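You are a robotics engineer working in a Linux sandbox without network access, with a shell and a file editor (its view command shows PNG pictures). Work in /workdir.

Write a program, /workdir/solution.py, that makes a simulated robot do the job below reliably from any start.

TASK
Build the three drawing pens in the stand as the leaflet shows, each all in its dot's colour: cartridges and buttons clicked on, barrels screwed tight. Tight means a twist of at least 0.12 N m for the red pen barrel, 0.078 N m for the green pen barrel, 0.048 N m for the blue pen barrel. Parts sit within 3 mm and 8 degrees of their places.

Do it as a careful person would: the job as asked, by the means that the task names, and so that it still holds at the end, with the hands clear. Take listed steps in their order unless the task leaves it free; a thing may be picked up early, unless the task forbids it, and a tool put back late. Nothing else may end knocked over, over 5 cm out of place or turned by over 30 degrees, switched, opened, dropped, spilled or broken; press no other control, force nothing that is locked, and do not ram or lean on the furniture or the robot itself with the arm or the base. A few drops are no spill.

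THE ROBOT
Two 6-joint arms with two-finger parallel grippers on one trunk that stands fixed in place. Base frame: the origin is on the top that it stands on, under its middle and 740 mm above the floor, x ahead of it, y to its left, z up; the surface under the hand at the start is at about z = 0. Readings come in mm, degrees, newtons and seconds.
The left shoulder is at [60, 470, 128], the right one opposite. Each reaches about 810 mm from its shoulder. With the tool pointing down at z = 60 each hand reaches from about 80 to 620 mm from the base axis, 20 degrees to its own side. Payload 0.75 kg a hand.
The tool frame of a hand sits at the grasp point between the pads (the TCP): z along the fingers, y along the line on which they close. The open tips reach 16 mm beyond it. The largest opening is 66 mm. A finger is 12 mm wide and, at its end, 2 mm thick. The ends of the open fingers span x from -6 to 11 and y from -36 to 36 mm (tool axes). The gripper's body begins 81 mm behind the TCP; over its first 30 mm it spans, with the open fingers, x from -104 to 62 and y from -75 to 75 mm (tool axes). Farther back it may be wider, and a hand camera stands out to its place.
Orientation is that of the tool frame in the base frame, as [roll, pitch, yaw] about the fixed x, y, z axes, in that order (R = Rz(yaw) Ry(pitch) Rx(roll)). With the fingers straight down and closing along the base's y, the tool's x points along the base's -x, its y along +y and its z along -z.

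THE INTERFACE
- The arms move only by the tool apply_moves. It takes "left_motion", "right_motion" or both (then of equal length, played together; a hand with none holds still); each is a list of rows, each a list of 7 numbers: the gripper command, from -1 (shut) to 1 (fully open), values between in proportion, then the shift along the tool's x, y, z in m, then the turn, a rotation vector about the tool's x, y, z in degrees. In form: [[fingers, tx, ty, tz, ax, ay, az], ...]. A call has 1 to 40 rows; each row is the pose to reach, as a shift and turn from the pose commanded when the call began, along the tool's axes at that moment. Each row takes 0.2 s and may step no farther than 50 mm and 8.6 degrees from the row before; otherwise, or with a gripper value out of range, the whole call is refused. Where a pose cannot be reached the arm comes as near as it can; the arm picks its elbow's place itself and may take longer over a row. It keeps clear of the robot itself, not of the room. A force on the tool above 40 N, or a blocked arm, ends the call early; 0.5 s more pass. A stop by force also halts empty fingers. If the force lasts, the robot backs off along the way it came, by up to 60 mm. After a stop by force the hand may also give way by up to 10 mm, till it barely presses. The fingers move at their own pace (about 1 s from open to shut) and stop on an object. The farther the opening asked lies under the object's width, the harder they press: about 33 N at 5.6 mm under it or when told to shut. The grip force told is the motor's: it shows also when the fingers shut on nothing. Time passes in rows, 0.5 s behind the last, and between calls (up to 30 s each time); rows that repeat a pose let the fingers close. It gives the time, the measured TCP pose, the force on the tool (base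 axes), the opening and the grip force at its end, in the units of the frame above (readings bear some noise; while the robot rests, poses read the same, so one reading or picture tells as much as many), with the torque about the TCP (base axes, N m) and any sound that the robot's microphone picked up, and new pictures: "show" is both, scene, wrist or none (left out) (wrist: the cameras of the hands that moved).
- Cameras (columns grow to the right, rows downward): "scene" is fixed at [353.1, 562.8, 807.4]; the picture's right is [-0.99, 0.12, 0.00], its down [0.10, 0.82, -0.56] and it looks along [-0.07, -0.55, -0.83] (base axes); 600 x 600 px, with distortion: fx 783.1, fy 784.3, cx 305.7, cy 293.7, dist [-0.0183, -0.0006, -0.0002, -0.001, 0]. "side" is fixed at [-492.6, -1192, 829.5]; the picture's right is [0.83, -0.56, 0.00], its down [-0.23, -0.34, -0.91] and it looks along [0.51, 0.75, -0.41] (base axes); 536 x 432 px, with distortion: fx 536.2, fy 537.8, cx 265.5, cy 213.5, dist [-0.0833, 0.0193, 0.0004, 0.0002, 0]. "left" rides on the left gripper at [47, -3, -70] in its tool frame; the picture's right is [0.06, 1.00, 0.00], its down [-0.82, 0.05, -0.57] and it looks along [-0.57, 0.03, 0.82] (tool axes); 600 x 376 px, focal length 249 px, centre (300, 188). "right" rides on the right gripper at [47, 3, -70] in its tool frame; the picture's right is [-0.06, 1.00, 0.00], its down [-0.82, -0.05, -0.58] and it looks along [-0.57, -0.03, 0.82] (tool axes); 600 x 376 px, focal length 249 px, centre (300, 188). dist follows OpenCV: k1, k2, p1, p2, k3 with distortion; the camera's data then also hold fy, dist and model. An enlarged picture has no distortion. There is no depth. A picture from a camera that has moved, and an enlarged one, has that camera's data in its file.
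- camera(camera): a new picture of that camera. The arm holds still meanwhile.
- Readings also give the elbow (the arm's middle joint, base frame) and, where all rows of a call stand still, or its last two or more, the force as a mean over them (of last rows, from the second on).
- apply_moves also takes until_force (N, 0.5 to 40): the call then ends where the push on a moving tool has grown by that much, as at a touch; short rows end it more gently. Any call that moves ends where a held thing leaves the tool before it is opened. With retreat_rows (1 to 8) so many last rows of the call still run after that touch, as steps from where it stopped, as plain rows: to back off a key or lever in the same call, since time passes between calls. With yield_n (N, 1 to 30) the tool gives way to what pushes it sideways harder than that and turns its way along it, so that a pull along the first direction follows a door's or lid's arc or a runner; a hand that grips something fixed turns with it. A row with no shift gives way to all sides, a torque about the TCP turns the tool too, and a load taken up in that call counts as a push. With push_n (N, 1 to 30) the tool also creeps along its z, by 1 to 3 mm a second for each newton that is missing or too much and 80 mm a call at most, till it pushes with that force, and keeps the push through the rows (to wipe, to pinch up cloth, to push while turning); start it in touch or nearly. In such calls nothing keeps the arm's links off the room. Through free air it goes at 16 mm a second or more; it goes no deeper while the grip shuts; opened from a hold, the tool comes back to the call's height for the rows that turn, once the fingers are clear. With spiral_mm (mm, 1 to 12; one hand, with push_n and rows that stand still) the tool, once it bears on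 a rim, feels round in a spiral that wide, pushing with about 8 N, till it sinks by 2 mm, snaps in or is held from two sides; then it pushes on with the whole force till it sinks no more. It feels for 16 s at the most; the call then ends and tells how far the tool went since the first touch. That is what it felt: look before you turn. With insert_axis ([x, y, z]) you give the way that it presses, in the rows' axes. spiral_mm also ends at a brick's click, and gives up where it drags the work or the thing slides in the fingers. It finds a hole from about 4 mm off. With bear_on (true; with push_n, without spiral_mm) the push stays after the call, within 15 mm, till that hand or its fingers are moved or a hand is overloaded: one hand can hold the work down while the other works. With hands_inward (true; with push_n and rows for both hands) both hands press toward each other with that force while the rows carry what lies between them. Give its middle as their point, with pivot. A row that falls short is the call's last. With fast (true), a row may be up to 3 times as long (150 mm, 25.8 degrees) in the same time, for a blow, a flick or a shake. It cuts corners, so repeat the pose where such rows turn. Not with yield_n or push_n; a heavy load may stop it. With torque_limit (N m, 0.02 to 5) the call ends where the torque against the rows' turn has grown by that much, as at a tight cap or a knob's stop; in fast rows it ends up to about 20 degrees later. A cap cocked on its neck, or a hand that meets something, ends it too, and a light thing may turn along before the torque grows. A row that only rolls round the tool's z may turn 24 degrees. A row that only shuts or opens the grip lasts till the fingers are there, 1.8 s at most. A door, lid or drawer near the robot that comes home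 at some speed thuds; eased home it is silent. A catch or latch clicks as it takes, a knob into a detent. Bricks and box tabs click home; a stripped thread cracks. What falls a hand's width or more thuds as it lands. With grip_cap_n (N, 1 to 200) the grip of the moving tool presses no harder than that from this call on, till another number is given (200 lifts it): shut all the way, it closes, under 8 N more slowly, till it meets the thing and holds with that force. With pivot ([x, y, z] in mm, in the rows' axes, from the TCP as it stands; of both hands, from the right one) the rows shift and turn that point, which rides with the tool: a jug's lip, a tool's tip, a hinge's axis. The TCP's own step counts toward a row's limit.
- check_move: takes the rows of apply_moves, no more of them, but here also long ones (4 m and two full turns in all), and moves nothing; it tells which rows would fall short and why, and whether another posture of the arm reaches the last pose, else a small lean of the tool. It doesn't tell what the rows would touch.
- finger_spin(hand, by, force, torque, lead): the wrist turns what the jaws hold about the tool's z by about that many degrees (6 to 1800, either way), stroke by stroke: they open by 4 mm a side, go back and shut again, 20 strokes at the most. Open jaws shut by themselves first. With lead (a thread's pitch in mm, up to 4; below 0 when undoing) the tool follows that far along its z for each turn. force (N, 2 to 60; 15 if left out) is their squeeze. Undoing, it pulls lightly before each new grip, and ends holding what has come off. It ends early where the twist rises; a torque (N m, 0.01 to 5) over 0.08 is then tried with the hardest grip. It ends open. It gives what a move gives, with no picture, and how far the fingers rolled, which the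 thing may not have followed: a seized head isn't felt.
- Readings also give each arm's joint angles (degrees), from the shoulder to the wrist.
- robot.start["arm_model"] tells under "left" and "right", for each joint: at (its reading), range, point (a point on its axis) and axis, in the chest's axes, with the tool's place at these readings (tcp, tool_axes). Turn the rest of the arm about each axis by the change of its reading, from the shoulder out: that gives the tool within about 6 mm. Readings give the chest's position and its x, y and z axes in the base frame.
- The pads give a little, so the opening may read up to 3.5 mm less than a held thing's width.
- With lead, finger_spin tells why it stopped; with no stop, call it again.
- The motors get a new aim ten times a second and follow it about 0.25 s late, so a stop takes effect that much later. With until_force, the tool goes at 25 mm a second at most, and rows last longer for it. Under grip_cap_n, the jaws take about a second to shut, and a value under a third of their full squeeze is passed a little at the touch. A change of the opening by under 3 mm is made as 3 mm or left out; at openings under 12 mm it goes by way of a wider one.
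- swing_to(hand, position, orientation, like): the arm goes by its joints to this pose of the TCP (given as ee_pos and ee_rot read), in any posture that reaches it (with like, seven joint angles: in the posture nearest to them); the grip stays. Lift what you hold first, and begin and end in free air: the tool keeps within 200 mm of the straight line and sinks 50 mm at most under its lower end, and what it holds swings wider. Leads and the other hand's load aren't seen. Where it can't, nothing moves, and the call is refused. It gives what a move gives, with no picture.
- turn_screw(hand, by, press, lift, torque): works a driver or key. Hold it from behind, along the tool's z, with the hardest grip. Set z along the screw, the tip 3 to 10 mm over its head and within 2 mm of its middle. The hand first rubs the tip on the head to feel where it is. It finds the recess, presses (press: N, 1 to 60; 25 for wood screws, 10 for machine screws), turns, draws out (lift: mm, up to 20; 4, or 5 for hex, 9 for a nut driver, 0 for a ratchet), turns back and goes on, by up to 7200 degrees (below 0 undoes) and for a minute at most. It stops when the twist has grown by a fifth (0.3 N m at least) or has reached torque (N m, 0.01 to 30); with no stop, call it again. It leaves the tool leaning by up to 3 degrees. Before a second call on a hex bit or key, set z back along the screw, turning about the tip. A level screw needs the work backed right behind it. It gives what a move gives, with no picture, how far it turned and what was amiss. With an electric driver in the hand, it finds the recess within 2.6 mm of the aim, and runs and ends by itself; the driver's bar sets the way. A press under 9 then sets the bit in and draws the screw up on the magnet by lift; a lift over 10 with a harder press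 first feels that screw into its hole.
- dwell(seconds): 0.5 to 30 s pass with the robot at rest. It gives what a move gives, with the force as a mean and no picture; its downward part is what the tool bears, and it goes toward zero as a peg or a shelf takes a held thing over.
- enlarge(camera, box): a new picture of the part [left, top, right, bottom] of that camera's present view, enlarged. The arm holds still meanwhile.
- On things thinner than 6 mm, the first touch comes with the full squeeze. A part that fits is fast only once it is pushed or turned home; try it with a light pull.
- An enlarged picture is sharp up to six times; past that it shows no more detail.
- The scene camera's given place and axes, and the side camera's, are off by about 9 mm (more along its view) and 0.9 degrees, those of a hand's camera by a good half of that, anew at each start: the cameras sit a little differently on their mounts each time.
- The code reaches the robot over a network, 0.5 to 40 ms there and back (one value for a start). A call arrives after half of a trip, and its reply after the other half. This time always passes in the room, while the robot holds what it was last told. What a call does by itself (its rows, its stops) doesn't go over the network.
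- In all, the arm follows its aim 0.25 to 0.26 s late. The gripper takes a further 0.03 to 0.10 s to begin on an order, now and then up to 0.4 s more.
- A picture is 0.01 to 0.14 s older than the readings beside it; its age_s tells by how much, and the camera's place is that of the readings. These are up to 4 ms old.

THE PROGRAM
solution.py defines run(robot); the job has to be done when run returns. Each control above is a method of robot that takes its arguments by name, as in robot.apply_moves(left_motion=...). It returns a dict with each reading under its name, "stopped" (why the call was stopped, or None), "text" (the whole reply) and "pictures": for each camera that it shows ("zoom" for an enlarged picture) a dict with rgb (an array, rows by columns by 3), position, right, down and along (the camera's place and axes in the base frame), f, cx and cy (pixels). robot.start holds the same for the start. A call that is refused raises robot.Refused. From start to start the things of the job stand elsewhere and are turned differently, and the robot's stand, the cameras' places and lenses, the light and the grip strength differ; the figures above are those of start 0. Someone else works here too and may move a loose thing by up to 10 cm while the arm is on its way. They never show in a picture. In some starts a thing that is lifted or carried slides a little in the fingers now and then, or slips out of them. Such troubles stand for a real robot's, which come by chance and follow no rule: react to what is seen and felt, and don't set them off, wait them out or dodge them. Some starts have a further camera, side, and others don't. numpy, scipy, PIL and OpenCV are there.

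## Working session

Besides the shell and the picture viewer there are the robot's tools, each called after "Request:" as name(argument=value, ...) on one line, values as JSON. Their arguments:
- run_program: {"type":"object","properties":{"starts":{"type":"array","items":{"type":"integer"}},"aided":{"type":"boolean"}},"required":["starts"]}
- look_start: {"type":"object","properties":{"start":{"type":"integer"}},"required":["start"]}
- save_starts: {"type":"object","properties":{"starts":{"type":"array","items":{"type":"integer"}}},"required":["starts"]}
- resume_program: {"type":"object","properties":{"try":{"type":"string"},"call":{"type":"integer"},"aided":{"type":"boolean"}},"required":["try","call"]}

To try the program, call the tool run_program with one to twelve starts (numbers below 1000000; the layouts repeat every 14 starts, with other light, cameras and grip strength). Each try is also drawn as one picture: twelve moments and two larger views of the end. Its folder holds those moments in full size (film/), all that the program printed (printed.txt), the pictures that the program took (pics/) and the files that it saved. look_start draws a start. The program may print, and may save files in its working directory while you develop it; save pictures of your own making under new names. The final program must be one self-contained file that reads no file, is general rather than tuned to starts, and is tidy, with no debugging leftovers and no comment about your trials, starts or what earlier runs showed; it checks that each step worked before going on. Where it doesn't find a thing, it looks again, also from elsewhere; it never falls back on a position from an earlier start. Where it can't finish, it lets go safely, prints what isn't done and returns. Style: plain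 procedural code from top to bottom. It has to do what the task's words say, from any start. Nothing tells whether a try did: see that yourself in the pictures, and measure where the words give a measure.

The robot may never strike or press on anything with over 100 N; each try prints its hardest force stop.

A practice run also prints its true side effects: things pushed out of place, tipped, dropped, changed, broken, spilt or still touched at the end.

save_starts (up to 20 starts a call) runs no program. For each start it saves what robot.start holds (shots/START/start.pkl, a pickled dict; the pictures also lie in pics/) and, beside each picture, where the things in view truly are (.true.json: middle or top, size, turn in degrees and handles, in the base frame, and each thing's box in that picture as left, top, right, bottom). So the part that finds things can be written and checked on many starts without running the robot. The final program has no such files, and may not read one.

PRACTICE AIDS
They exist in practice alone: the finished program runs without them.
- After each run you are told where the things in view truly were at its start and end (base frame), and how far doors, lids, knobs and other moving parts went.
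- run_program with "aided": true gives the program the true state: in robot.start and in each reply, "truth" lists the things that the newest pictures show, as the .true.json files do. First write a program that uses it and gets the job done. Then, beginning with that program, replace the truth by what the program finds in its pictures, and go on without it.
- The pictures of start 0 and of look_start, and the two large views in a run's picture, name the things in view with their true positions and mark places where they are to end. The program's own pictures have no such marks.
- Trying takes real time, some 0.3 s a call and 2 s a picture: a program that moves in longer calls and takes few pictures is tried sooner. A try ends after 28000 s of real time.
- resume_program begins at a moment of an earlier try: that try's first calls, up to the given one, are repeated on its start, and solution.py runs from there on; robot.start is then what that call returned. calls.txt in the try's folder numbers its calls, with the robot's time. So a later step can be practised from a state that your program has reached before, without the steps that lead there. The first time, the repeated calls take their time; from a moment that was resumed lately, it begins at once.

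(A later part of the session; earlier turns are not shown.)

```bash
cd /workdir && cat src/c_parts.py
```

```text
# ---------------------------------------------------------------- the parts

def piece(skin, *rings, corners=24):
    """A convex piece of a part, from the (z, radius) of its rings."""
    turns = np.radians(90 + np.arange(corners) * 360 / corners)
    points = np.vstack([np.c_[radius * np.cos(turns), radius * np.sin(turns), np.full(corners, z)]
                        for z, radius in rings])
    return Record(skin=skin, points=points, middle=(rings[0][0] + rings[-1][0]) / 2)


# seat:    the height of the part's origin once it is built in
# lead_in: how far above its seat the part is clear of what it goes on
# entry:   how far above its seat it can land on a rim; sink: how much lower it has to be to count as entered
# tilts, heights: the hand's tilts and the heights on the part at which it is held to be built in
NIB = Record(kind="nib unit", low=-20.0, high=35.0, middle=11.0, radius=8.7, rest=7.5,
             seat=39.0, lead_in=29.0, entry=9.0, sink=1.4, push=9, clicks=False, proud=1.5,
             tilts=(45, 50), heights=(16.5,), spare_heights=(11.0, 6.0, 16.0),
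             bounds=((-20, 0, 4.5), (0, 22, 8.2), (22, 35, 4.5)),
             pieces=(piece("colour", (0, 7.3), (1.5, 8.66), (22, 8.66), corners=6),
                     piece("black", (-14, 1.5), (-5.5, 4.7), (0, 5.2)), piece("black", (22, 4.8), (28, 4.8)),
                     piece("black", (28, 2.3), (34, 2.3), (35, 1.5))))
CARTRIDGE = Record(kind="cartridge", low=0.0, high=48.0, middle=28.0, radius=4.5, rest=4.5,
                   seat=67.0, lead_in=7.0, entry=7.0, sink=1.0, push=21, clicks=True, proud=1.5,
                   tilts=(0, 15, 30, 45, 50, -15, -30, -60), heights=(34.0,), spare_heights=(24.0, 34.0, 14.0),
                   bounds=((0, 48, 4.5),),
                   pieces=(piece("colour", (8, 4.4), (46, 4.4), (48, 2.8)), piece("pale", (0, 4.4), (8, 4.4))))
BARREL = Record(kind="barrel", low=0.0, high=78.0, middle=38.0, radius=7.0, rest=7.0,
                seat=61.0, lead_in=54.0, entry=54.0, sink=2.5, push=6, clicks=False, proud=7.5,
                tilts=(0, 15, 30, 45, 50, -15, -30, -60), heights=(56.0,), spare_heights=(39.0, 25.0, 53.0),
                bounds=((0, 78, 7.0),),
                pieces=(piece("colour", (4, 7.0), (72, 7.0)), piece("pale", (0, 7.0), (4, 7.0)),
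                        piece("black", (72, 4.3), (76.7, 4.3), (78, 3.0))))
BUTTON = Record(kind="button", low=0.0, high=15.0, middle=7.5, radius=7.0, rest=7.0,
                seat=133.0, lead_in=6.0, entry=6.0, sink=2.0, push=15, clicks=True, proud=1.5,
                tilts=(0, 15, 30, 45, 50, -15, -30, -60), heights=(9.5, 12.0), spare_heights=(7.5, 11.0),
                bounds=((0, 15, 7.0),),
                pieces=(piece("colour", (0, 7.1), (13.5, 7.1), (15, 5.9)), piece("black", (-0.1, 4.5))))
SHAPES = (NIB, CARTRIDGE, BARREL, BUTTON)

# How far a part may be from where it is expected: along, then about its own x, y and z.
STANDING = np.array([5, 5, 0.7, 0.7, 0.7, 0.01])
LYING = np.array([0.7, 5, 5, 20, 2, 0.01])
LEANING = np.array([5, 5, 5, 15, 15, 15])


def lying(shape, middle, heading):
    """The pose of a part that lies on its side, with its upper end toward the heading."""
    place = (middle[0], middle[1], floor_at(middle) + shape.rest)
    return frame(place, (0, 0, heading)) @ pitch(90) @ frame((0, 0, -shape.middle))


def is_lying(pose):
    return abs(pose[2, 2]) < 0.8


def flipped(shape, pose):
    return pose @ frame((0, 0, shape.middle)) @ pitch(180) @ frame((0, 0, -shape.middle))


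def middle_of(shape, pose):
    return carry(pose, (0, 0, shape.middle))


def corners_of(shape, pose):
    return carry(pose, np.vstack([body.points[::3] for body in shape.pieces]))


def seat_of(part):
    return frame((SOCKET_X, ROWS[job.order.index(part.colour)], part.shape.seat), (0, 0, 30))


def part_below(part):
    stage = [shape.kind for shape in SHAPES].index(part.shape.kind)
    return job.parts[part.colour, SHAPES[stage - 1].kind] if stage else None


def missing():
    held = [arm.held[0] for arm in job.arms if arm.held is not None]
    return [part for part in job.parts.values() if part.pose is None and not any(part is load for load in held)]


# ---------------------------------------------------------------- fitting a part to pictures

def outline(shape, pose, view):
    """For each piece, points a millimetre apart on its outline, and their normals into the piece."""
    eye = carry(inv(pose), view.pose[:3, 3])
    step = view.f / norm(eye - (0, 0, shape.middle))
    hulls = []
    for body in shape.pieces:
        pixels = project(view, carry(pose, body.points))
        order = cv2.convexHull(pixels.astype(np.float32), returnPoints=False).ravel()
        sides = pixels[np.roll(order, -1)] - pixels[order]
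        hulls.append(Record(body=body, order=order, pixels=pixels[order], lengths=norm(sides, axis=1),
                            inward=unit(sides)[:, ::-1] * (-1, 1)))
    for hull in hulls:
        run = np.r_[0, np.cumsum(hull.lengths)]
        places = np.arange(step / 2, run[-1], step)
        side = np.searchsorted(run, places) - 1
        share = ((places - run[side]) / hull.lengths[side])[:, None]
        corners = hull.body.points[hull.order]
        points = corners[side] * (1 - share) + np.roll(corners, -1, axis=0)[side] * share
        pixels = project(view, carry(pose, points))
        free = np.ones(len(points), bool)
        for other in hulls:
            inside = ((pixels[:, None] - other.pixels) * other.inward).sum(2).min(1) > -0.3 * step
            beyond = (eye[2] - points[:, 2]) * (other.body.middle - hull.body.middle) > 0
            free &= ~(inside & beyond)
        yield hull.body.skin, points[free], hull.inward[side][free]


def find_edges(part, pose, view, solids, shift, width):
    """The picture's edges within width of the part's outline, and how much of that outline is in sight."""
    eye = view.pose[:3, 3]
    scale = view.f / norm(middle_of(part.shape, pose) - eye)
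    found, in_sight, cut_off = [np.zeros((0, 8))], 0, 0
    for skin, points, normals in outline(part.shape, pose, view):
        placed = carry(pose, points)
        pixels = project(view, placed) + (shift[:2] + shift[2] * normals) * scale
        framed = in_picture(view, pixels) & ~blocked(eye, placed, view.hands)
        shown = framed & ~blocked(eye, placed, solids)
        in_sight, cut_off = in_sight + shown.sum(), cut_off + (~framed).sum()
        if shown.any():
            points, pixels, normals = points[shown], pixels[shown], normals[shown]
            offsets, there = edges_across(view, part.colour if skin == "colour" else skin, pixels, normals,
                                          max(width * scale, 2.0), scale)
            found.append(np.c_[points, pixels + offsets[:, None] * normals, normals, offsets][there])
    found = np.vstack(found)
    return Record(points=found[:, :3], pixels=found[:, 3:5], normals=found[:, 5:7], scale=scale, in_sight=in_sight,
                  cut_off=cut_off, agreeing=(np.abs(found[:, 7]) < 0.4 * scale + 0.4).sum())


def fit_part(part, views, guess, spread, pivot=None, widths=(4.0, 2.5, 1.5, 1.0)):
    """Moves the part about a point on its axis until its outline lies on the pictures' edges.

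    In each picture the outline may also be shifted a little, and narrowed by blur.
    """
    loads = [box for arm in job.arms if arm.held is not None and arm.held[0] is not part
             for box in boxes_round(arm.held[0].shape, tool_pose(arm) @ arm.held[1])]
    solids = box_planes(obstacles([other for other in job.parts.values() if other is part or (
        other.begun and other.colour == part.colour and other.shape.seat < part.shape.seat)]))
    solids = np.vstack([solids, box_planes(stack(loads))]) if loads else solids
    about = frame((0, 0, part.shape.middle if pivot is None else pivot))
    spread = np.r_[spread, np.ravel([(view.doubt, view.doubt, 0.12) for view in views])]

    def placed(values):
        return guess @ about @ nudge(values[:6]) @ inv(about)

    def edges_at(values, width):
        return [find_edges(part, placed(values), view, solids, shift, width)
                for view, shift in zip(views, values[6:].reshape(-1, 3))]

    def misses(values):
        pose = placed(values)
        return np.concatenate([(((project(view, carry(pose, edge.points)) - edge.pixels) / edge.scale + shift[:2])
                                * edge.normals).sum(1) + shift[2]
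                               for view, edge, shift in zip(views, edges, values[6:].reshape(-1, 3))])

    change = np.zeros(len(spread))
    for reach in widths:
        edges = edges_at(change, reach)
        change = robust_fit(misses, change, spread, max(0.2, reach / 4))[0]
    agreeing, in_sight, cut_off = np.array([(e.agreeing, e.in_sight, e.cut_off) for e in edges_at(change, 0.8)]).T
    share = agreeing.sum() / (in_sight.sum() + 4)
    return Record(part=part, pose=placed(change), share=share, score=agreeing.sum() * share ** 2,
                  shares=agreeing / (in_sight + 4), whole=cut_off.sum() < 0.2 * in_sight.sum(),
                  shifts=change[6:].reshape(-1, 3)[:, :2])


NO_FIT = Record(share=0, score=0, shares=np.zeros(1), whole=False)


def best_fit(fits):
    return max(fits, key=lambda fit: fit.score, default=NO_FIT)


def fit_resting(views, guesses):
    """The best of the guesses (part, pose) for a part that stands or lies; with two views it may also lean."""
    def refit(part, pose, **options):
        fit = fit_part(part, views, pose, LYING if is_lying(pose) else STANDING, **options)
        fit.score *= 1.25 if pose[2, 2] > 0.8 else 1.0
        return fit

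    rough = sorted((refit(*guess, widths=(5.0, 3.0)) for guess in guesses), key=lambda fit: -fit.score)[:4]
    fits = [refit(fit.part, pose) for fit in rough for pose in (fit.pose, flipped(fit.part.shape, fit.pose))
            if pose is fit.pose or is_lying(pose) or fit.part.shape is BUTTON]
    firm = best_fit(fits)
    if len(views) < 2 or not fits or firm.shares.min() > 0.85:
        return firm
    seen = best_fit(fit_part(fit.part, views[:1], fit.pose, LEANING) for fit in fits)
    nearer = unit(views[0].pose[:3, 3] - middle_of(seen.part.shape, seen.pose))
    leaning = best_fit(fit_part(seen.part, views, frame(step * nearer) @ seen.pose, LEANING, widths=(5, 4, 3, 2, 1))
                       for step in (-5, 0, 5, 10, 15))
    return leaning if leaning.score > 1.3 * firm.score else firm


# ---------------------------------------------------------------- finding the parts

def guesses_for(part, view, blob):
    """Poses of the part that would show as this patch of colour."""
    shape, centre = part.shape, blob.mean(0)
    poses = []
    for level in {top for *_, top in FIXTURES}:
        upright, flat = on_level(view, centre, level + shape.middle), on_level(view, blob, level + shape.rest)
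        if floor_at(upright) == level and shape is not NIB:
            poses.append(frame(upright - (0, 0, shape.middle)))
        if floor_at(flat.mean(0)) == level:
            longest = bearing(np.linalg.eigh(np.cov(flat[:, :2].T))[1][:, 1])
            turns = range(0, 180, 30) if shape is NIB or shape is BUTTON else (0,)
            poses += [lying(shape, flat.mean(0), longest + turn) for turn in turns]
    places = [frame(hole) for hole in RACK_HOLES if shape is CARTRIDGE or shape is BARREL]
    places += [raised(seat_of(part), rise) for rise in (0, 4, 8) if part.begun]
    for pose in places:
        middle = middle_of(shape, pose)
        if norm(on_level(view, centre, middle[2]) - middle) < 30:
            poses.append(pose)
    return [(part, pose) for pose in poses]


def unexplained(view, colour, blob):
    """What is left of a patch without the dots and the parts whose places are known."""
    known = [corners_of(part.shape, part.pose) for part in job.parts.values()
             if part.colour == colour and part.pose is not None]
    known.append(piece(colour, (0, 9.0)).points + DOTS[job.order.index(colour)])
    mask = np.zeros(view.rgb.shape[:2], np.uint8)
    for points in known:
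        cv2.fillConvexPoly(mask, cv2.convexHull(project(view, points).astype(np.int32)), 1)
    columns, rows = blob.astype(int).T
    return blob[cv2.dilate(mask, np.ones((7, 7), np.uint8))[rows, columns] == 0]


def spot_parts(arm):
    """Takes a close look at each patch of colour in the hand's view that may be a missing part."""
    view = snap(arm)[0]
    gauge(arm, view)
    eye, screens = view.pose[:3, 3], np.vstack([box_planes(stack([leaflet_box()])), view.hands])
    for colour in COLOURS:
        for blob in blobs(view, colour):
            wanted = [part for part in missing() if part.colour == colour]
            blob = unexplained(view, colour, blob)
            if not wanted or len(blob) < 14 or not in_picture(view, blob).all():
                continue
            spots = on_level(view, blob, BOARD_TOP + 7)
            spot = spots.mean(0)
            if norm(spot - eye) > 480 or np.ptp(spots, axis=0).max() > 170 or blocked(eye, spot[None], screens)[0]:
                continue
            close = zoom(arm.side, view, spots, 22.0)
            fit = fit_resting([close], [guess for part in wanted for guess in guesses_for(part, view, blob)])
            if fit.whole and fit.share > 0.62 and fit.score > 20:
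                fit.part.pose, fit.part.view = fit.pose, close
    return view


def lookouts(spots):
    """Postures from which a hand looks down on the table, each with the spots that it sees well from there."""
    found, solids = [], box_planes(obstacles())
    for arm, x, y in itertools.product(job.arms, (-90, 70), (-280, -100, 100, 280)):
        steep = [q for q, way in viewpoints(arm, np.array([x, y, BOARD_TOP]), 290, 70.0) if way[2] < -0.8]
        for q in steep[::len(steep) // 20 + 1]:
            tool = tool_pose(arm, q)
            local = carry(inv(tool @ arm.mount), spots)
            eye = carry(tool, arm.mount[:3, 3])
            seen = np.all(np.abs(local[:, :2]) < local[:, 2:] * (1.05, 0.62), axis=1)
            seen &= (norm(local, axis=1) < 420) & (unit(spots - eye)[:, 2] < -0.65)
            seen[seen] = ~blocked(eye, spots[seen], np.vstack([solids, hand_planes(tool, FULL_OPENING - 12)]))
            found.append(Record(arm=arm, q=q, seen=seen))
    return found


def search():
    """Looks over the table from place to place, first round where a part was lost, until none is missing."""
    spots = np.array([(x, y, floor_at((x, y)) + 10) for x in range(-250, 160, 25) for y in range(-450, 451, 25)])
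    weights = np.where(spots[:, 2] > BOARD_TOP, 1.0, 0.2)
    for part in missing():
        if part.last_seen is not None:
            weights += 12 * np.exp(-norm(spots[:, :2] - part.last_seen[:2], axis=1) / 70)
    options = lookouts(spots)
    for _ in range(14):
        if not missing():
            return
        best = max(options, key=lambda o: weights[o.seen].sum() * (1 - 0.1 * effort(o.arm, o.q)))
        options = [o for o in options if o.arm is not best.arm or np.abs(o.q - best.q).max() > 12]
        weights[best.seen] *= 0.2
        park(other_arm(best.arm))
        best.arm.grip = FULL_OPENING
        travel(best.arm, best.q, 45.0)
        spot_parts(best.arm)


def lose(part, pose):
    part.last_seen, part.pose, part.view = middle_of(part.shape, pose), None, None


def look_again(arm, part):
    """Measures a resting part from close by, together with the picture that it was found in; else looks round."""
    close = look_at([arm], corners_of(part.shape, part.pose))[0][0]
    close.doubt = 0.3
    guesses = [(part, part.pose)]
    for blob in blobs(close, part.colour)[:1]:
        guesses += guesses_for(part, close, blob[::5])
    if part.view is not None:
        part.view.doubt = 2.0
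        fit = fit_resting([close, part.view], guesses)
        if fit.shares.min() > 0.45:
            part.pose = fit.pose
            return
    fit = fit_resting([close], guesses)
    if fit.share > 0.5 and fit.score > 15:
        part.pose, part.view = fit.pose, close
    else:
        lose(part, part.pose)
        spot_parts(arm)
```

```bash
cd /workdir && cat src/e_plan.py
```

```text
# ---------------------------------------------------------------- planning grips

RISE = 45.0


def hold(shape, tilt, height, on_floor):
    """The tool's pose in a part's frame; on a lying part the fingers end short of the floor."""
    slant = np.radians(tilt)
    depth = 6.0
    if on_floor:
        depth = min(depth, (shape.rest - 1.6 - 5.1 * abs(np.cos(slant))) / max(abs(np.sin(slant)), 0.01))
    return frame((0, 0, height)) @ pitch(180 + tilt) @ frame((-PAD_X, 0, depth - FINGER_TIP[2]))


def gape(shape):
    return 2 * shape.radius + 9


def turns_of(shape):
    return range(0, 360, 60 if shape is NIB else 10)


def turned_like(pose, model, step=0.01):
    """The pose turned about its own z, by a multiple of step, to come nearest to the model."""
    between = inv(pose) @ model
    angle = bearing((between[0, 0] + between[1, 1], between[1, 0] - between[0, 1]))
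    return pose @ spin(step * round(angle / step))


def merit(arm, tool, opening, boxes, rise=RISE):
    """How well the hand can come straight down to the pose: up to 0 with room all round, or None."""
    q = joints_for(arm, tool, 1.0)
    above = None if q is None else joints_for(arm, raised(tool, rise), 1.0)
    if above is None or np.abs(above - q).max() > 45:
        return None
    balls = arm_balls(arm, q, opening) + (0, 0, 3, 0)
    balls[2 * len(FINGER_BALLS):, 3] += 4
    room = gaps(balls, boxes).min()
    if room < 1.2:
        return None
    spare = np.minimum(np.minimum(q, above) - JOINT_LOW, JOINT_HIGH - np.maximum(q, above)) * (1, 1, 0.4, 1, 0.6, 2)
    return -max(0.0, 3.6 - room) * 3 - max(0.0, 12 - spare.min()) / 4 - (abs(q[3]) + abs(q[5]) / 3) / 300


def best_of(options):
    return max((option for option in options if option is not None and option.merit is not None),
               key=lambda option: option.merit, default=None)


def best_turn(arm, shape, pose, grip, boxes, turns, rise=RISE):
    """The turn of the pose about its axis at which the grip suits the arm best."""
    options = []
    for turn in turns:
        turned = pose @ spin(turn)
        value = merit(arm, turned @ grip, gape(shape), boxes, rise)
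        if value is not None:
            options.append(Record(pose=turned, merit=value - 8 * abs(turned[2, 1]) * is_lying(pose)))
    return best_of(options)


def turns_to_take(shape, pose, slants=(0,)):
    """Turns about a resting part's axis; on a lying part they leave both fingers about level."""
    if not is_lying(pose):
        return turns_of(shape)
    level = np.degrees(np.arctan2(pose[2, 1], pose[2, 0]))
    return [level + half + slant for half in (0, 180) for slant in slants]


def ways_to_build_in(part, on_floor, boxes):
    """Each arm and grip that can bring the part into its place, with the best of the turns it may have there."""
    shape, found = part.shape, []
    for arm, tilt, height in itertools.product(job.arms, shape.tilts, shape.heights):
        grip = hold(shape, tilt, height, on_floor)
        seat = best_turn(arm, shape, seat_of(part), grip, boxes, turns_of(shape), shape.lead_in + 18)
        if seat is not None:
            cost = abs(tilt) / 40 + (tilt < 0) + 0.3 * (height != shape.heights[0])
            found.append(Record(arm=arm, grip=grip, place=seat.pose, merit=seat.merit - cost))
    return found


def direct_move(part, pose, ways, boxes):
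    """The best of the ways to build the part in by which it can also be taken from the pose."""
    plans = []
    for way in ways:
        take = best_turn(way.arm, part.shape, pose, way.grip, boxes, turns_to_take(part.shape, pose))
        if take is not None:
            plans.append(Record(arm=way.arm, grip=way.grip, take=take.pose, place=way.place, kind="build",
                                merit=way.merit + take.merit))
    return best_of(plans)


def free_spots(part, boxes):
    """Poses on the front of the board from which the part can go straight to its place, the best first."""
    shape, spots = part.shape, []
    ways = {flat: sorted(ways_to_build_in(part, flat, boxes), key=lambda way: -way.merit)[:4] for flat in (True, False)}
    for x, y in itertools.product((-95, -120), range(-300, 301, 50)):
        poses = [lying(shape, (x, y), heading) for heading in range(0, 360, 20)]
        for pose in poses + [frame((x, y, BOARD_TOP))] * (shape is not NIB):
            axis = carry(pose, np.outer(np.linspace(shape.low, shape.high, 5), (0, 0, 1)))
            if gaps(np.c_[axis[:, :2], np.full((5, 2), (BOARD_TOP + 21, 20))], boxes).min() > 0:
                onward = direct_move(part, pose, ways[is_lying(pose)], boxes)
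                if onward is not None:
                    spots.append(Record(pose=pose, merit=onward.merit - abs(y - seat_of(part)[1, 3]) / 300))
    return sorted(spots, key=lambda spot: -spot.merit)


def way_to_put_down(arm, shape, grip, spots, boxes):
    best = None
    for spot in spots:
        if best is not None and spot.merit < best.merit + 0.3:
            break
        put = best_turn(arm, shape, spot.pose, grip, boxes, turns_to_take(shape, spot.pose))
        if put is not None:
            best = best_of([best, Record(pose=put.pose, merit=put.merit + spot.merit)])
    return best


def detour(part, boxes):
    """A move to a free spot, for a part that cannot be taken as it has to be held in the end."""
    shape, pose = part.shape, part.pose
    plans = []
    for arm, tilt, height in itertools.product(job.arms, range(-135, 150, 15), shape.spare_heights):
        grip = hold(shape, tilt, height, abs(tilt) > 30)
        take = best_turn(arm, shape, pose, grip, boxes, turns_to_take(shape, pose, (0, -10, 10, -20, 20)))
        if take is not None:
            cost = abs(take.pose[2] @ grip[:, 2] + 1) * 3 + 0.5 * (height != shape.spare_heights[0])
            plans.append(Record(arm=arm, grip=grip, take=take.pose, kind="shift", merit=take.merit - cost))
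    plans = sorted(plans, key=lambda plan: -plan.merit)[:14]
    spots = free_spots(part, boxes) if plans else []
    for plan in plans:
        put = way_to_put_down(plan.arm, shape, plan.grip, spots, boxes)
        plan.place, plan.merit = (None, None) if put is None else (put.pose, plan.merit + put.merit)
    return best_of(plans)


def way_out(part, boxes):
    """A stroke of the shut fingers on top of a hemmed-in part that draws it into the open."""
    shape, pose = part.shape, part.pose
    middle = middle_of(shape, pose)
    top = np.r_[middle[:2], middle[2] + shape.rest if is_lying(pose) else corners_of(shape, pose)[:, 2].max()]
    walls = obstacles([part], floor_at(middle))
    balls = np.array([(*carry(pose, (0, 0, z)), radius) for low, high, radius in shape.bounds
                      for z in np.linspace(low + 3, high - 3, 4)])
    strokes = []
    for heading, length in itertools.product(range(0, 360, 15), (16, 26)):
        shift = length * spin(heading)[:3, 0]
        rooms = [gaps(balls + np.r_[share * shift, 0], walls).min() for share in (0, 0.25, 0.5, 1)]
        if min(rooms) > min(rooms[0], 0) - 0.3 and floor_at(middle + shift * (1 + 12 / length)) == floor_at(middle):
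            room = gaps(np.r_[middle + shift, shape.radius][None], walls)[0]
            strokes.append(Record(shift=shift, merit=min(room, 22) + rooms[1] - length / 10))
    plans = []
    for stroke in sorted(strokes, key=lambda stroke: -stroke.merit)[:4]:
        for arm, heading, tilt in itertools.product(job.arms, range(0, 360, 20), (0, 20, -20, 40, -40)):
            tool = frame(top, (0, 0, heading)) @ pitch(180 + tilt) @ frame((5 * np.sign(tilt) - PAD_X, 0, -16))
            merits = [merit(arm, frame(share * stroke.shift) @ tool, 0.0, boxes) for share in (0, 1)]
            if None not in merits:
                plans.append(Record(arm=arm, grip=inv(pose) @ tool, take=pose, place=frame(stroke.shift) @ pose,
                                    kind="drag", merit=stroke.merit / 4 + min(merits) - abs(tilt) / 15))
    return best_of(plans)


def plan_move(part):
    """How to take the part to its place; where that is tight or out of reach, into the open first."""
    boxes = obstacles([part])
    plan = direct_move(part, part.pose, ways_to_build_in(part, is_lying(part.pose), boxes), boxes)
    if plan is None or (plan.merit < -6 and not part.shifted):
        plan = best_of([detour(part, boxes), plan])
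    if plan is None or (plan.merit < -8 and not part.shifted):
        plan = way_out(part, boxes) or plan
    if plan is None:
        raise Setback(f"no hand gets at the {part.name}")
    return plan
```

```bash
cd /workdir && cat src/f_work.py
```

```text
# ---------------------------------------------------------------- taking and putting down

def rise(arm, height):
    """Lifts the hand straight up, by less where the arm does not reach that high."""
    for share in (1.0, 0.7, 0.4):
        goal = raised(tool_pose(arm), share * height)
        if line_to(arm, goal) is not None:
            slide(arm, goal)
            return
    raise Setback(f"the {arm.side} hand cannot rise")


def let_go(arm):
    part, in_tool = arm.held
    send(arm, [(arm.aim + arm.q) / 2, arm.q])
    part.pose, part.view, arm.held = tool_pose(arm) @ in_tool, None, None
    set_grip(arm, gape(part.shape))
    rise(arm, RISE)


def approach(part):
    """Brings a hand over the part and makes sure that it still lies as the plan takes it to."""
    doubted = np.full(3, np.inf)
    for _ in range(6):
        if part.pose is None:
            search()
        if part.pose is None:
            raise Setback(f"the {part.name} is nowhere to be seen")
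        plan, expected = plan_move(part), middle_of(part.shape, part.pose)
        park(other_arm(plan.arm))
        plan.arm.grip = gape(part.shape)
        travel(plan.arm, joints_for(plan.arm, raised(plan.take @ plan.grip, RISE)))
        look_again(plan.arm, part)
        if part.pose is None:
            if norm(expected - doubted) < 2.5:
                part.pose = plan.take
                return plan
            doubted = expected
            continue
        found = turned_like(part.pose, plan.take)
        if norm(middle_of(part.shape, found) - expected) < 4 and angle_between(found[:3, 2], plan.take[:3, 2]) < 8:
            if plan.kind == "drag":
                plan.place = plan.place @ inv(plan.take) @ found
            plan.take = found
            return plan
    raise Setback(f"the {part.name} does not stay where it was seen")


def drag(part, plan):
    arm, start = plan.arm, plan.take @ plan.grip
    set_grip(arm, 0.0)
    slide(arm, raised(start, 7))
    settle(arm, raised(start, 7), (PAD_X, 0, 16), within=1.0, height=2.0)
    slide(arm, raised(start, -3.5), 3.0, touching=True)
    path = line_to(arm, raised(plan.place @ plan.grip, -3.5), raised(start, -3.5), 4.0)
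    if path is None:
        raise Setback(f"the {arm.side} arm cannot draw the {part.name} out")
    follow(arm, path, 3.0, touching=True)
    part.pose, part.view = plan.place, None
    rise(arm, RISE)


def pick_up(part, plan):
    arm, shape, goal = plan.arm, part.shape, plan.take @ plan.grip
    clear = np.clip(corners_of(shape, plan.take)[:, 2].max() - carry(goal, (PAD_X, 0, FINGER_TIP[2]))[2] + 7, 10, RISE)
    slide(arm, raised(goal, clear))
    settle(arm, raised(goal, clear), within=1.2, height=2.5)
    slide(arm, goal, 6.0)
    if not settle(arm, goal, within=0.9) and norm(six_of(inv(tool_pose(arm)) @ goal)[:3]) > 3:
        raise Setback(f"the fingers do not get round the {part.name}")
    set_grip(arm, 0.0)
    if not 1.35 * shape.radius < arm.opening < 2 * shape.radius + 1.5:
        raise Setback(f"the fingers missed the {part.name}")
    arm.held, part.pose = (part, inv(plan.grip)), None
    rise(arm, RISE + 20 * (shape is BARREL and part.begun))


def put_down(arm, place):
    part, in_tool = arm.held
    goal = place @ inv(in_tool)
    travel(arm, joints_for(arm, raised(goal, RISE)))
    slide(arm, raised(goal, 8))
    slide(arm, goal, 4.0)
    settle(arm, goal, within=4.0, tries=3)
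    let_go(arm)
    part.shifted = True


# ---------------------------------------------------------------- lining up a held part

def post_watcher(arm, points, posts):
    """Brings the free hand to where its camera sees the points from the side, and not as from earlier posts."""
    watcher, centre = other_arm(arm), np.mean(points, axis=0)
    tool = tool_pose(arm)
    sweep = [joints_for(arm, raised(tool, height)) for height in (-70, -20, 25)]
    worker = np.vstack([arm_balls(arm, q, 35.0) for q in sweep + [arm.q] if q is not None])
    pen = [part for part in job.parts.values() if part.begun and norm(seat_of(part)[:2, 3] - centre[:2]) < 20]
    solids = np.vstack([box_planes(obstacles(pen)), hand_planes(tool, arm.opening)])
    own_way = unit(centre - carry(tool, arm.mount[:3, 3]))
    watcher.grip, options = FULL_OPENING, []
    for distance in (150, 190, 240, 300):
        for q, way in viewpoints(watcher, centre, distance, 22.0):
            if gap_between(arm_balls(watcher, q, FULL_OPENING), worker) > 35:
                seen = 1 - blocked(centre - distance * way, points, solids).mean()
                fresh = min([1.0] + [0.3 + norm(way - earlier) for earlier in posts])
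                value = seen ** 2 * (1 - (way @ own_way) ** 2) * (1 - way[2] ** 2) * fresh / (distance + 200)
                options.append(Record(q=q, way=way, merit=value * (1 - 0.05 * effort(watcher, q))))
    if not options:
        raise Setback("the other hand has no place to watch from")
    best = best_of(options)
    posts.append(best.way)
    travel(watcher, best.q)


def rim_of(pose, height, radius):
    return carry(pose, piece(None, (height, radius), corners=12).points)


def fit_in_pen(part, views, guess, play):
    """Fits a part of a pen, which may lean about its socket; play is the doubt about its height."""
    spread = np.array([1.0, 1.0, play, 3.0, 3.0, 2.0 if part.shape is NIB else 0.01])
    about = frame((0, 0, STAND_TOP - 4 - part.shape.seat))
    leans = [(0, 0, 0)] + [spin(turn)[:3, 0] * 3 for turn in range(0, 360, 60)]
    best = NO_FIT
    for lean in leans:
        start = guess @ about @ frame(turn=lean) @ inv(about)
        best = best_fit([best, fit_part(part, views, start, spread, about[2, 3], (5.0, 3.0, 2.0, 1.5, 1.0))])
        if best.shares.min() > 0.7:
            break
    return best


def fit_in_hand(arm, views):
    """Fits the held part, which may have slid or swung between the pads."""
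    part, in_tool = arm.held
    shape = part.shape
    height = carry(inv(in_tool), (PAD_X, 0, 10))[2]
    about = frame((0, 0, height))
    askew = shape is NIB and arm.opening < 15.2
    spread = np.array([3.0, 1.5, 4.0, 0.7, 5.0, 10.0 if askew else 2.0 if shape is NIB else 0.01])
    best = NO_FIT
    for slip, swing in itertools.product((0, -6, 6, -12, 12), (0, -12, 12)):
        starts = [tool_pose(arm) @ in_tool @ about @ frame((0, 0, slip), (0, swing, 0)) @ inv(about) @ spin(turn)
                  for turn in ((0, 15, 30, -15) if askew else (0,))]
        best = best_fit([best] + [fit_part(part, views, start, spread, height) for start in starts])
        if best.share > 0.78 and best.shares.min() > 0.62:
            break
    return best


def agree_with(fit, closes, others):
    """Shifts further pictures from the same moment as far as the fit had to shift its own."""
    for close, other, shift in zip(closes, others, fit.shifts):
        other.pose, other.doubt = close.pose @ frame((*-shift, 0)), 0.15


def line_up(arm, place):
    """Measures the held part against what it goes on, with both hands' cameras; gives the pose that it has to take."""
    part, in_tool = arm.held
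    below, seat = part_below(part), seat_of(part)
    targets = [corners_of(part.shape, tool_pose(arm) @ in_tool)]
    targets += [corners_of(below.shape, below.pose)] if below else []
    pictures = look_at([arm, other_arm(arm)], *targets)
    if below:
        fit = fit_in_pen(below, pictures[1], below.pose, 1.0)
        if fit.shares.min() < 0.35 or fit.share < 0.5:
            return None
        agree_with(fit, pictures[1], pictures[0])
        below.pose = fit.pose
        mouth = carry(fit.pose, (0, 0, part.shape.seat + part.shape.entry - below.shape.seat))
        seat[:3, 3] = mouth - (0, 0, part.shape.entry)
    fit = fit_in_hand(arm, pictures[0])
    if fit.share < 0.5:
        return None
    arm.held = part, inv(tool_pose(arm)) @ fit.pose
    return turned_like(seat, place @ inv(in_tool) @ arm.held[1], 60 if part.shape is NIB else 0.01)


# ---------------------------------------------------------------- building a part in

def rates(arm, point):
    """How far a point that rides with the tool moves for a degree of each joint."""
    here = carry(tool_pose(arm), point)
    return np.array([carry(tool_pose(arm, arm.q + 0.01 * step), point) - here for step in np.eye(6)]).T / 0.01


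def leaning_aim(arm, q, point, force):
    """The aim at which the soft joints, standing at q, press the point down with the force."""
    sinking = -rates(arm, point)[2]
    torques = force * np.degrees(sinking) / 1000
    return q + np.degrees(torques / STIFFNESS) + np.sign(sinking) * slack(q) * (0, 1, 1, 0, 0, 0)


def peck(arm, place):
    """Sets the held part down lightly on its place; tells whether it went in rather than landing on the rim.

    Joints that turn back jump. So the part is steered over the place by the light joints, and
    lowered by the shoulder alone.
    """
    part, in_tool = arm.held
    shape, point = part.shape, in_tool[:3, 3]
    mouth = place[:3, 3] + (0, 0, shape.entry)
    hover = raised(place, shape.entry + 5) @ inv(in_tool)
    slide(arm, raised(hover, 3), 6.0)
    slide(arm, hover)
    steady, light = joints_for(arm, hover, -3.0), np.array([0.4, 0, 0, 1, 1, 0])
    for _ in range(16):
        moves, offset = rates(arm, point), mouth - carry(tool_pose(arm), point)
        fall = moves[:, 1] / moves[2, 1]
        miss = (offset - fall * offset[2])[:2]
        if norm(miss) < 0.5:
            break
        step = light * (np.linalg.pinv((moves - np.outer(fall, moves[2]))[:2] * light) @ miss)
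        height = moves[2] @ step - offset[2]
        if not 3 < height < 8:
            step[1] = (5 - height) / moves[2, 1]
        aim = arm.q + step + np.sign(step) * slack(arm.q) * (np.abs(step) * norm(moves, axis=0) > 0.15)
        aim[[2, 5]] = steady[[2, 5]]
        send(arm, [aim])
    else:
        return False
    aim, shoulder = arm.q.copy(), np.eye(6)[1]
    aim[[2, 5]] = steady[[2, 5]]
    drop = (offset[2] - 4) / moves[2, 1]
    send(arm, [aim + shoulder * (slack(arm.q)[1] + share * drop) for share in (0.5, 1.0)])
    check_hold(arm)
    return carry(tool_pose(arm), point)[2] < mouth[2] - shape.sink


def enter(arm, place):
    """Lines the held part up and tries it on its place until it goes in; gives the pose in which it did."""
    part = arm.held[0]
    shape, posts = part.shape, []

    def hover():
        return raised(place, shape.lead_in + 16) @ inv(arm.held[1])

    travel(arm, joints_for(arm, hover()))
    for attempt in range(12):
        slide(arm, hover())
        if attempt % 3 == 0:
            ends = [rim_of(raised(place, shape.lead_in + 16), height, shape.radius) for height in (0, 6)]
            post_watcher(arm, np.vstack(ends + [rim_of(place, shape.entry + 0.5, shape.radius)]), posts)
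        measured = line_up(arm, place)
        if measured is None:
            continue
        place = measured
        off = six_of(inv(tool_pose(arm)) @ hover())
        if norm(off[:3]) > 9 or norm(off[3:]) > 6:
            continue
        for turn in (0, 1):
            aside = 0.9 * (attempt > 0) * turn * spin(137 * attempt)[:3, 0]
            if peck(arm, frame(aside) @ place):
                return place
    raise Setback(f"the {part.name} does not go on")


def press_home(arm, place):
    """Presses the entered part straight down, harder step by step; tells whether it clicked."""
    part, in_tool = arm.held
    shape, clicks = part.shape, job.clicks
    if shape is BARREL:
        place = turned_like(seat_of(part), place)
        slide(arm, raised(place, 7) @ inv(in_tool), 4.0, touching=True)
    for force in range(0, shape.push + 1, 3):
        goal = place.copy()
        goal[2, 3] = (tool_pose(arm) @ in_tool)[2, 3] - 1
        q = joints_for(arm, goal @ inv(in_tool), -5.0)
        reply = send(arm, np.linspace(arm.aim, leaning_aim(arm, arm.q if q is None else q, in_tool[:3, 3], force), 3)[1:])
        check_hold(arm)
        if reply["stopped"] or job.clicks > clicks:
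            break
    return job.clicks > clicks


def inspect(arm, part):
    """How far above its seat the part stands, as both hands see it."""
    for _ in range(2):
        views = look_at([arm, other_arm(arm)], corners_of(part.shape, part.pose))[0]
        for view in views:
            view.doubt = min(view.doubt, 1.0)
        fit = fit_in_pen(part, views, part.pose, 4.0)
        if fit.share > 0.55:
            part.pose = fit.pose
            return fit.pose[2, 3] - part.shape.seat
        post_watcher(arm, corners_of(part.shape, part.pose), [])
    lose(part, part.pose)
    raise Setback(f"the {part.name} is not in its place")


def build_in(part):
    for _ in range(5):
        plan = approach(part)
        if plan.kind == "drag":
            drag(part, plan)
            continue
        pick_up(part, plan)
        if plan.kind == "build":
            break
        put_down(plan.arm, plan.place)
    else:
        raise Setback(f"the {part.name} cannot be taken the right way")
    arm, shape = plan.arm, part.shape
    part.begun = True
    for _ in range(3):
        if press_home(arm, enter(arm, plan.place)) or not shape.clicks:
            break
        rise(arm, shape.lead_in + 16)
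    else:
        raise Setback(f"the {part.name} does not click")
    let_go(arm)
    part.seated = shape.clicks
    part.seated = inspect(arm, part) < shape.proud or shape.clicks
    if not part.seated:
        raise Setback(f"the {part.name} stands too high")


# ---------------------------------------------------------------- screwing a barrel tight

GRIP_HEIGHT, STROKE, STROKE_OPENING = 125.0, 150.0, 32.0


def screwing_pose(arm, part, roll):
    """The tool's pose upright over the pen, with the wrist rolled to the given angle."""
    socket = seat_of(part)[:3, 3]
    out = bearing(socket - carry(arm.base, arm.shoulder))
    return frame((socket[0], socket[1], GRIP_HEIGHT), (0, 0, out)) @ pitch(180) @ spin(roll)


def roll_by(arm, angle, step, **options):
    count = int(np.ceil(abs(angle) / step))
    return send(arm, [arm.aim + np.eye(6)[5] * angle * (i + 1) / count for i in range(count)], **options)


def grip_barrel(arm, part):
    """Winds the open hand back round the barrel, grips it where it is seen, and stands it upright."""
    upright = screwing_pose(arm, part, -STROKE)
    roll_by(arm, joints_for(arm, upright)[5] - arm.aim[5] - 0.01, 20)
    views = look_at([arm], corners_of(part.shape, part.pose))[0]
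    views[0].doubt = 0.2
    fit = fit_in_pen(part, views, part.pose, 1.5)
    if fit.share > 0.55:
        part.pose = fit.pose
    axis = carry(part.pose, (0, 0, GRIP_HEIGHT - part.pose[2, 3]))
    goal = upright @ frame((carry(inv(upright), axis)[0] - 1.0, 0, 0))
    slide(arm, goal)
    settle(arm, goal, within=0.9, height=2.0, tries=4)
    set_grip(arm, 0.0)
    if not 11 < arm.opening < 15.5:
        raise Setback(f"the fingers missed the {part.name}")
    send(arm, [leaning_aim(arm, joints_for(arm, upright @ frame((-0.5, 0, 0))), (0, 0, 0), 3)], rest=1)


def tighten(arm, wanted):
    """Turns on in small steps until the twist is as wanted, or so far that the pads slip; gives the twist reached.

    The twist is told both by the wrist's reading and by how far the soft wrist trails its aim.
    """
    send(arm, [leaning_aim(arm, arm.q, (0, 0, 0), 3)])
    twists, peak = [], 0.0
    while peak < wanted and len(twists) < 13 and arm.aim[5] < JOINT_HIGH[5] - 3:
        roll_by(arm, 2.5, 2.5, rest=1)
        twists.append((STIFFNESS[5] * np.radians(arm.aim[5] - arm.q[5] - 0.4) + arm.twist - 0.03) / 2)
        peak = max(peak, sum(twists[-2:]) / 2)
    return peak


def screw_tight(part):
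    needed = TIGHT[part.colour]
    boxes = obstacles([part])
    choice = best_of(Record(arm=arm, merit=merit(arm, screwing_pose(arm, part, 0), STROKE_OPENING, boxes))
                     for arm in job.arms)
    if choice is None:
        raise Setback(f"no hand reaches over the {part.name}")
    arm = choice.arm
    park(other_arm(arm))
    arm.grip = STROKE_OPENING
    start = screwing_pose(arm, part, -STROKE)
    travel(arm, joints_for(arm, raised(start, RISE)))
    slide(arm, start, 6.0)
    peaks = []
    for _ in range(9):
        grip_barrel(arm, part)
        peak = 0.0
        while peak < 0.06 and arm.q[5] < STROKE - 25:
            if not roll_by(arm, STROKE - 10 - arm.aim[5], 6, torque_limit=0.06)["stopped"]:
                break
            peak = tighten(arm, 1.3 * needed + 0.045)
        send(arm, [arm.q])
        set_grip(arm, STROKE_OPENING)
        if peak > 0.06:
            peaks.append(peak)
        if peak > 1.3 * needed + 0.02 or len(peaks) == 3:
            break
    rise(arm, RISE)
    post_watcher(arm, rim_of(seat_of(part), 2, 8.0), [])
    if inspect(arm, part) > 1.8 or max(peaks, default=0) < needed:
        raise Setback(f"the {part.name} is not tight")
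```

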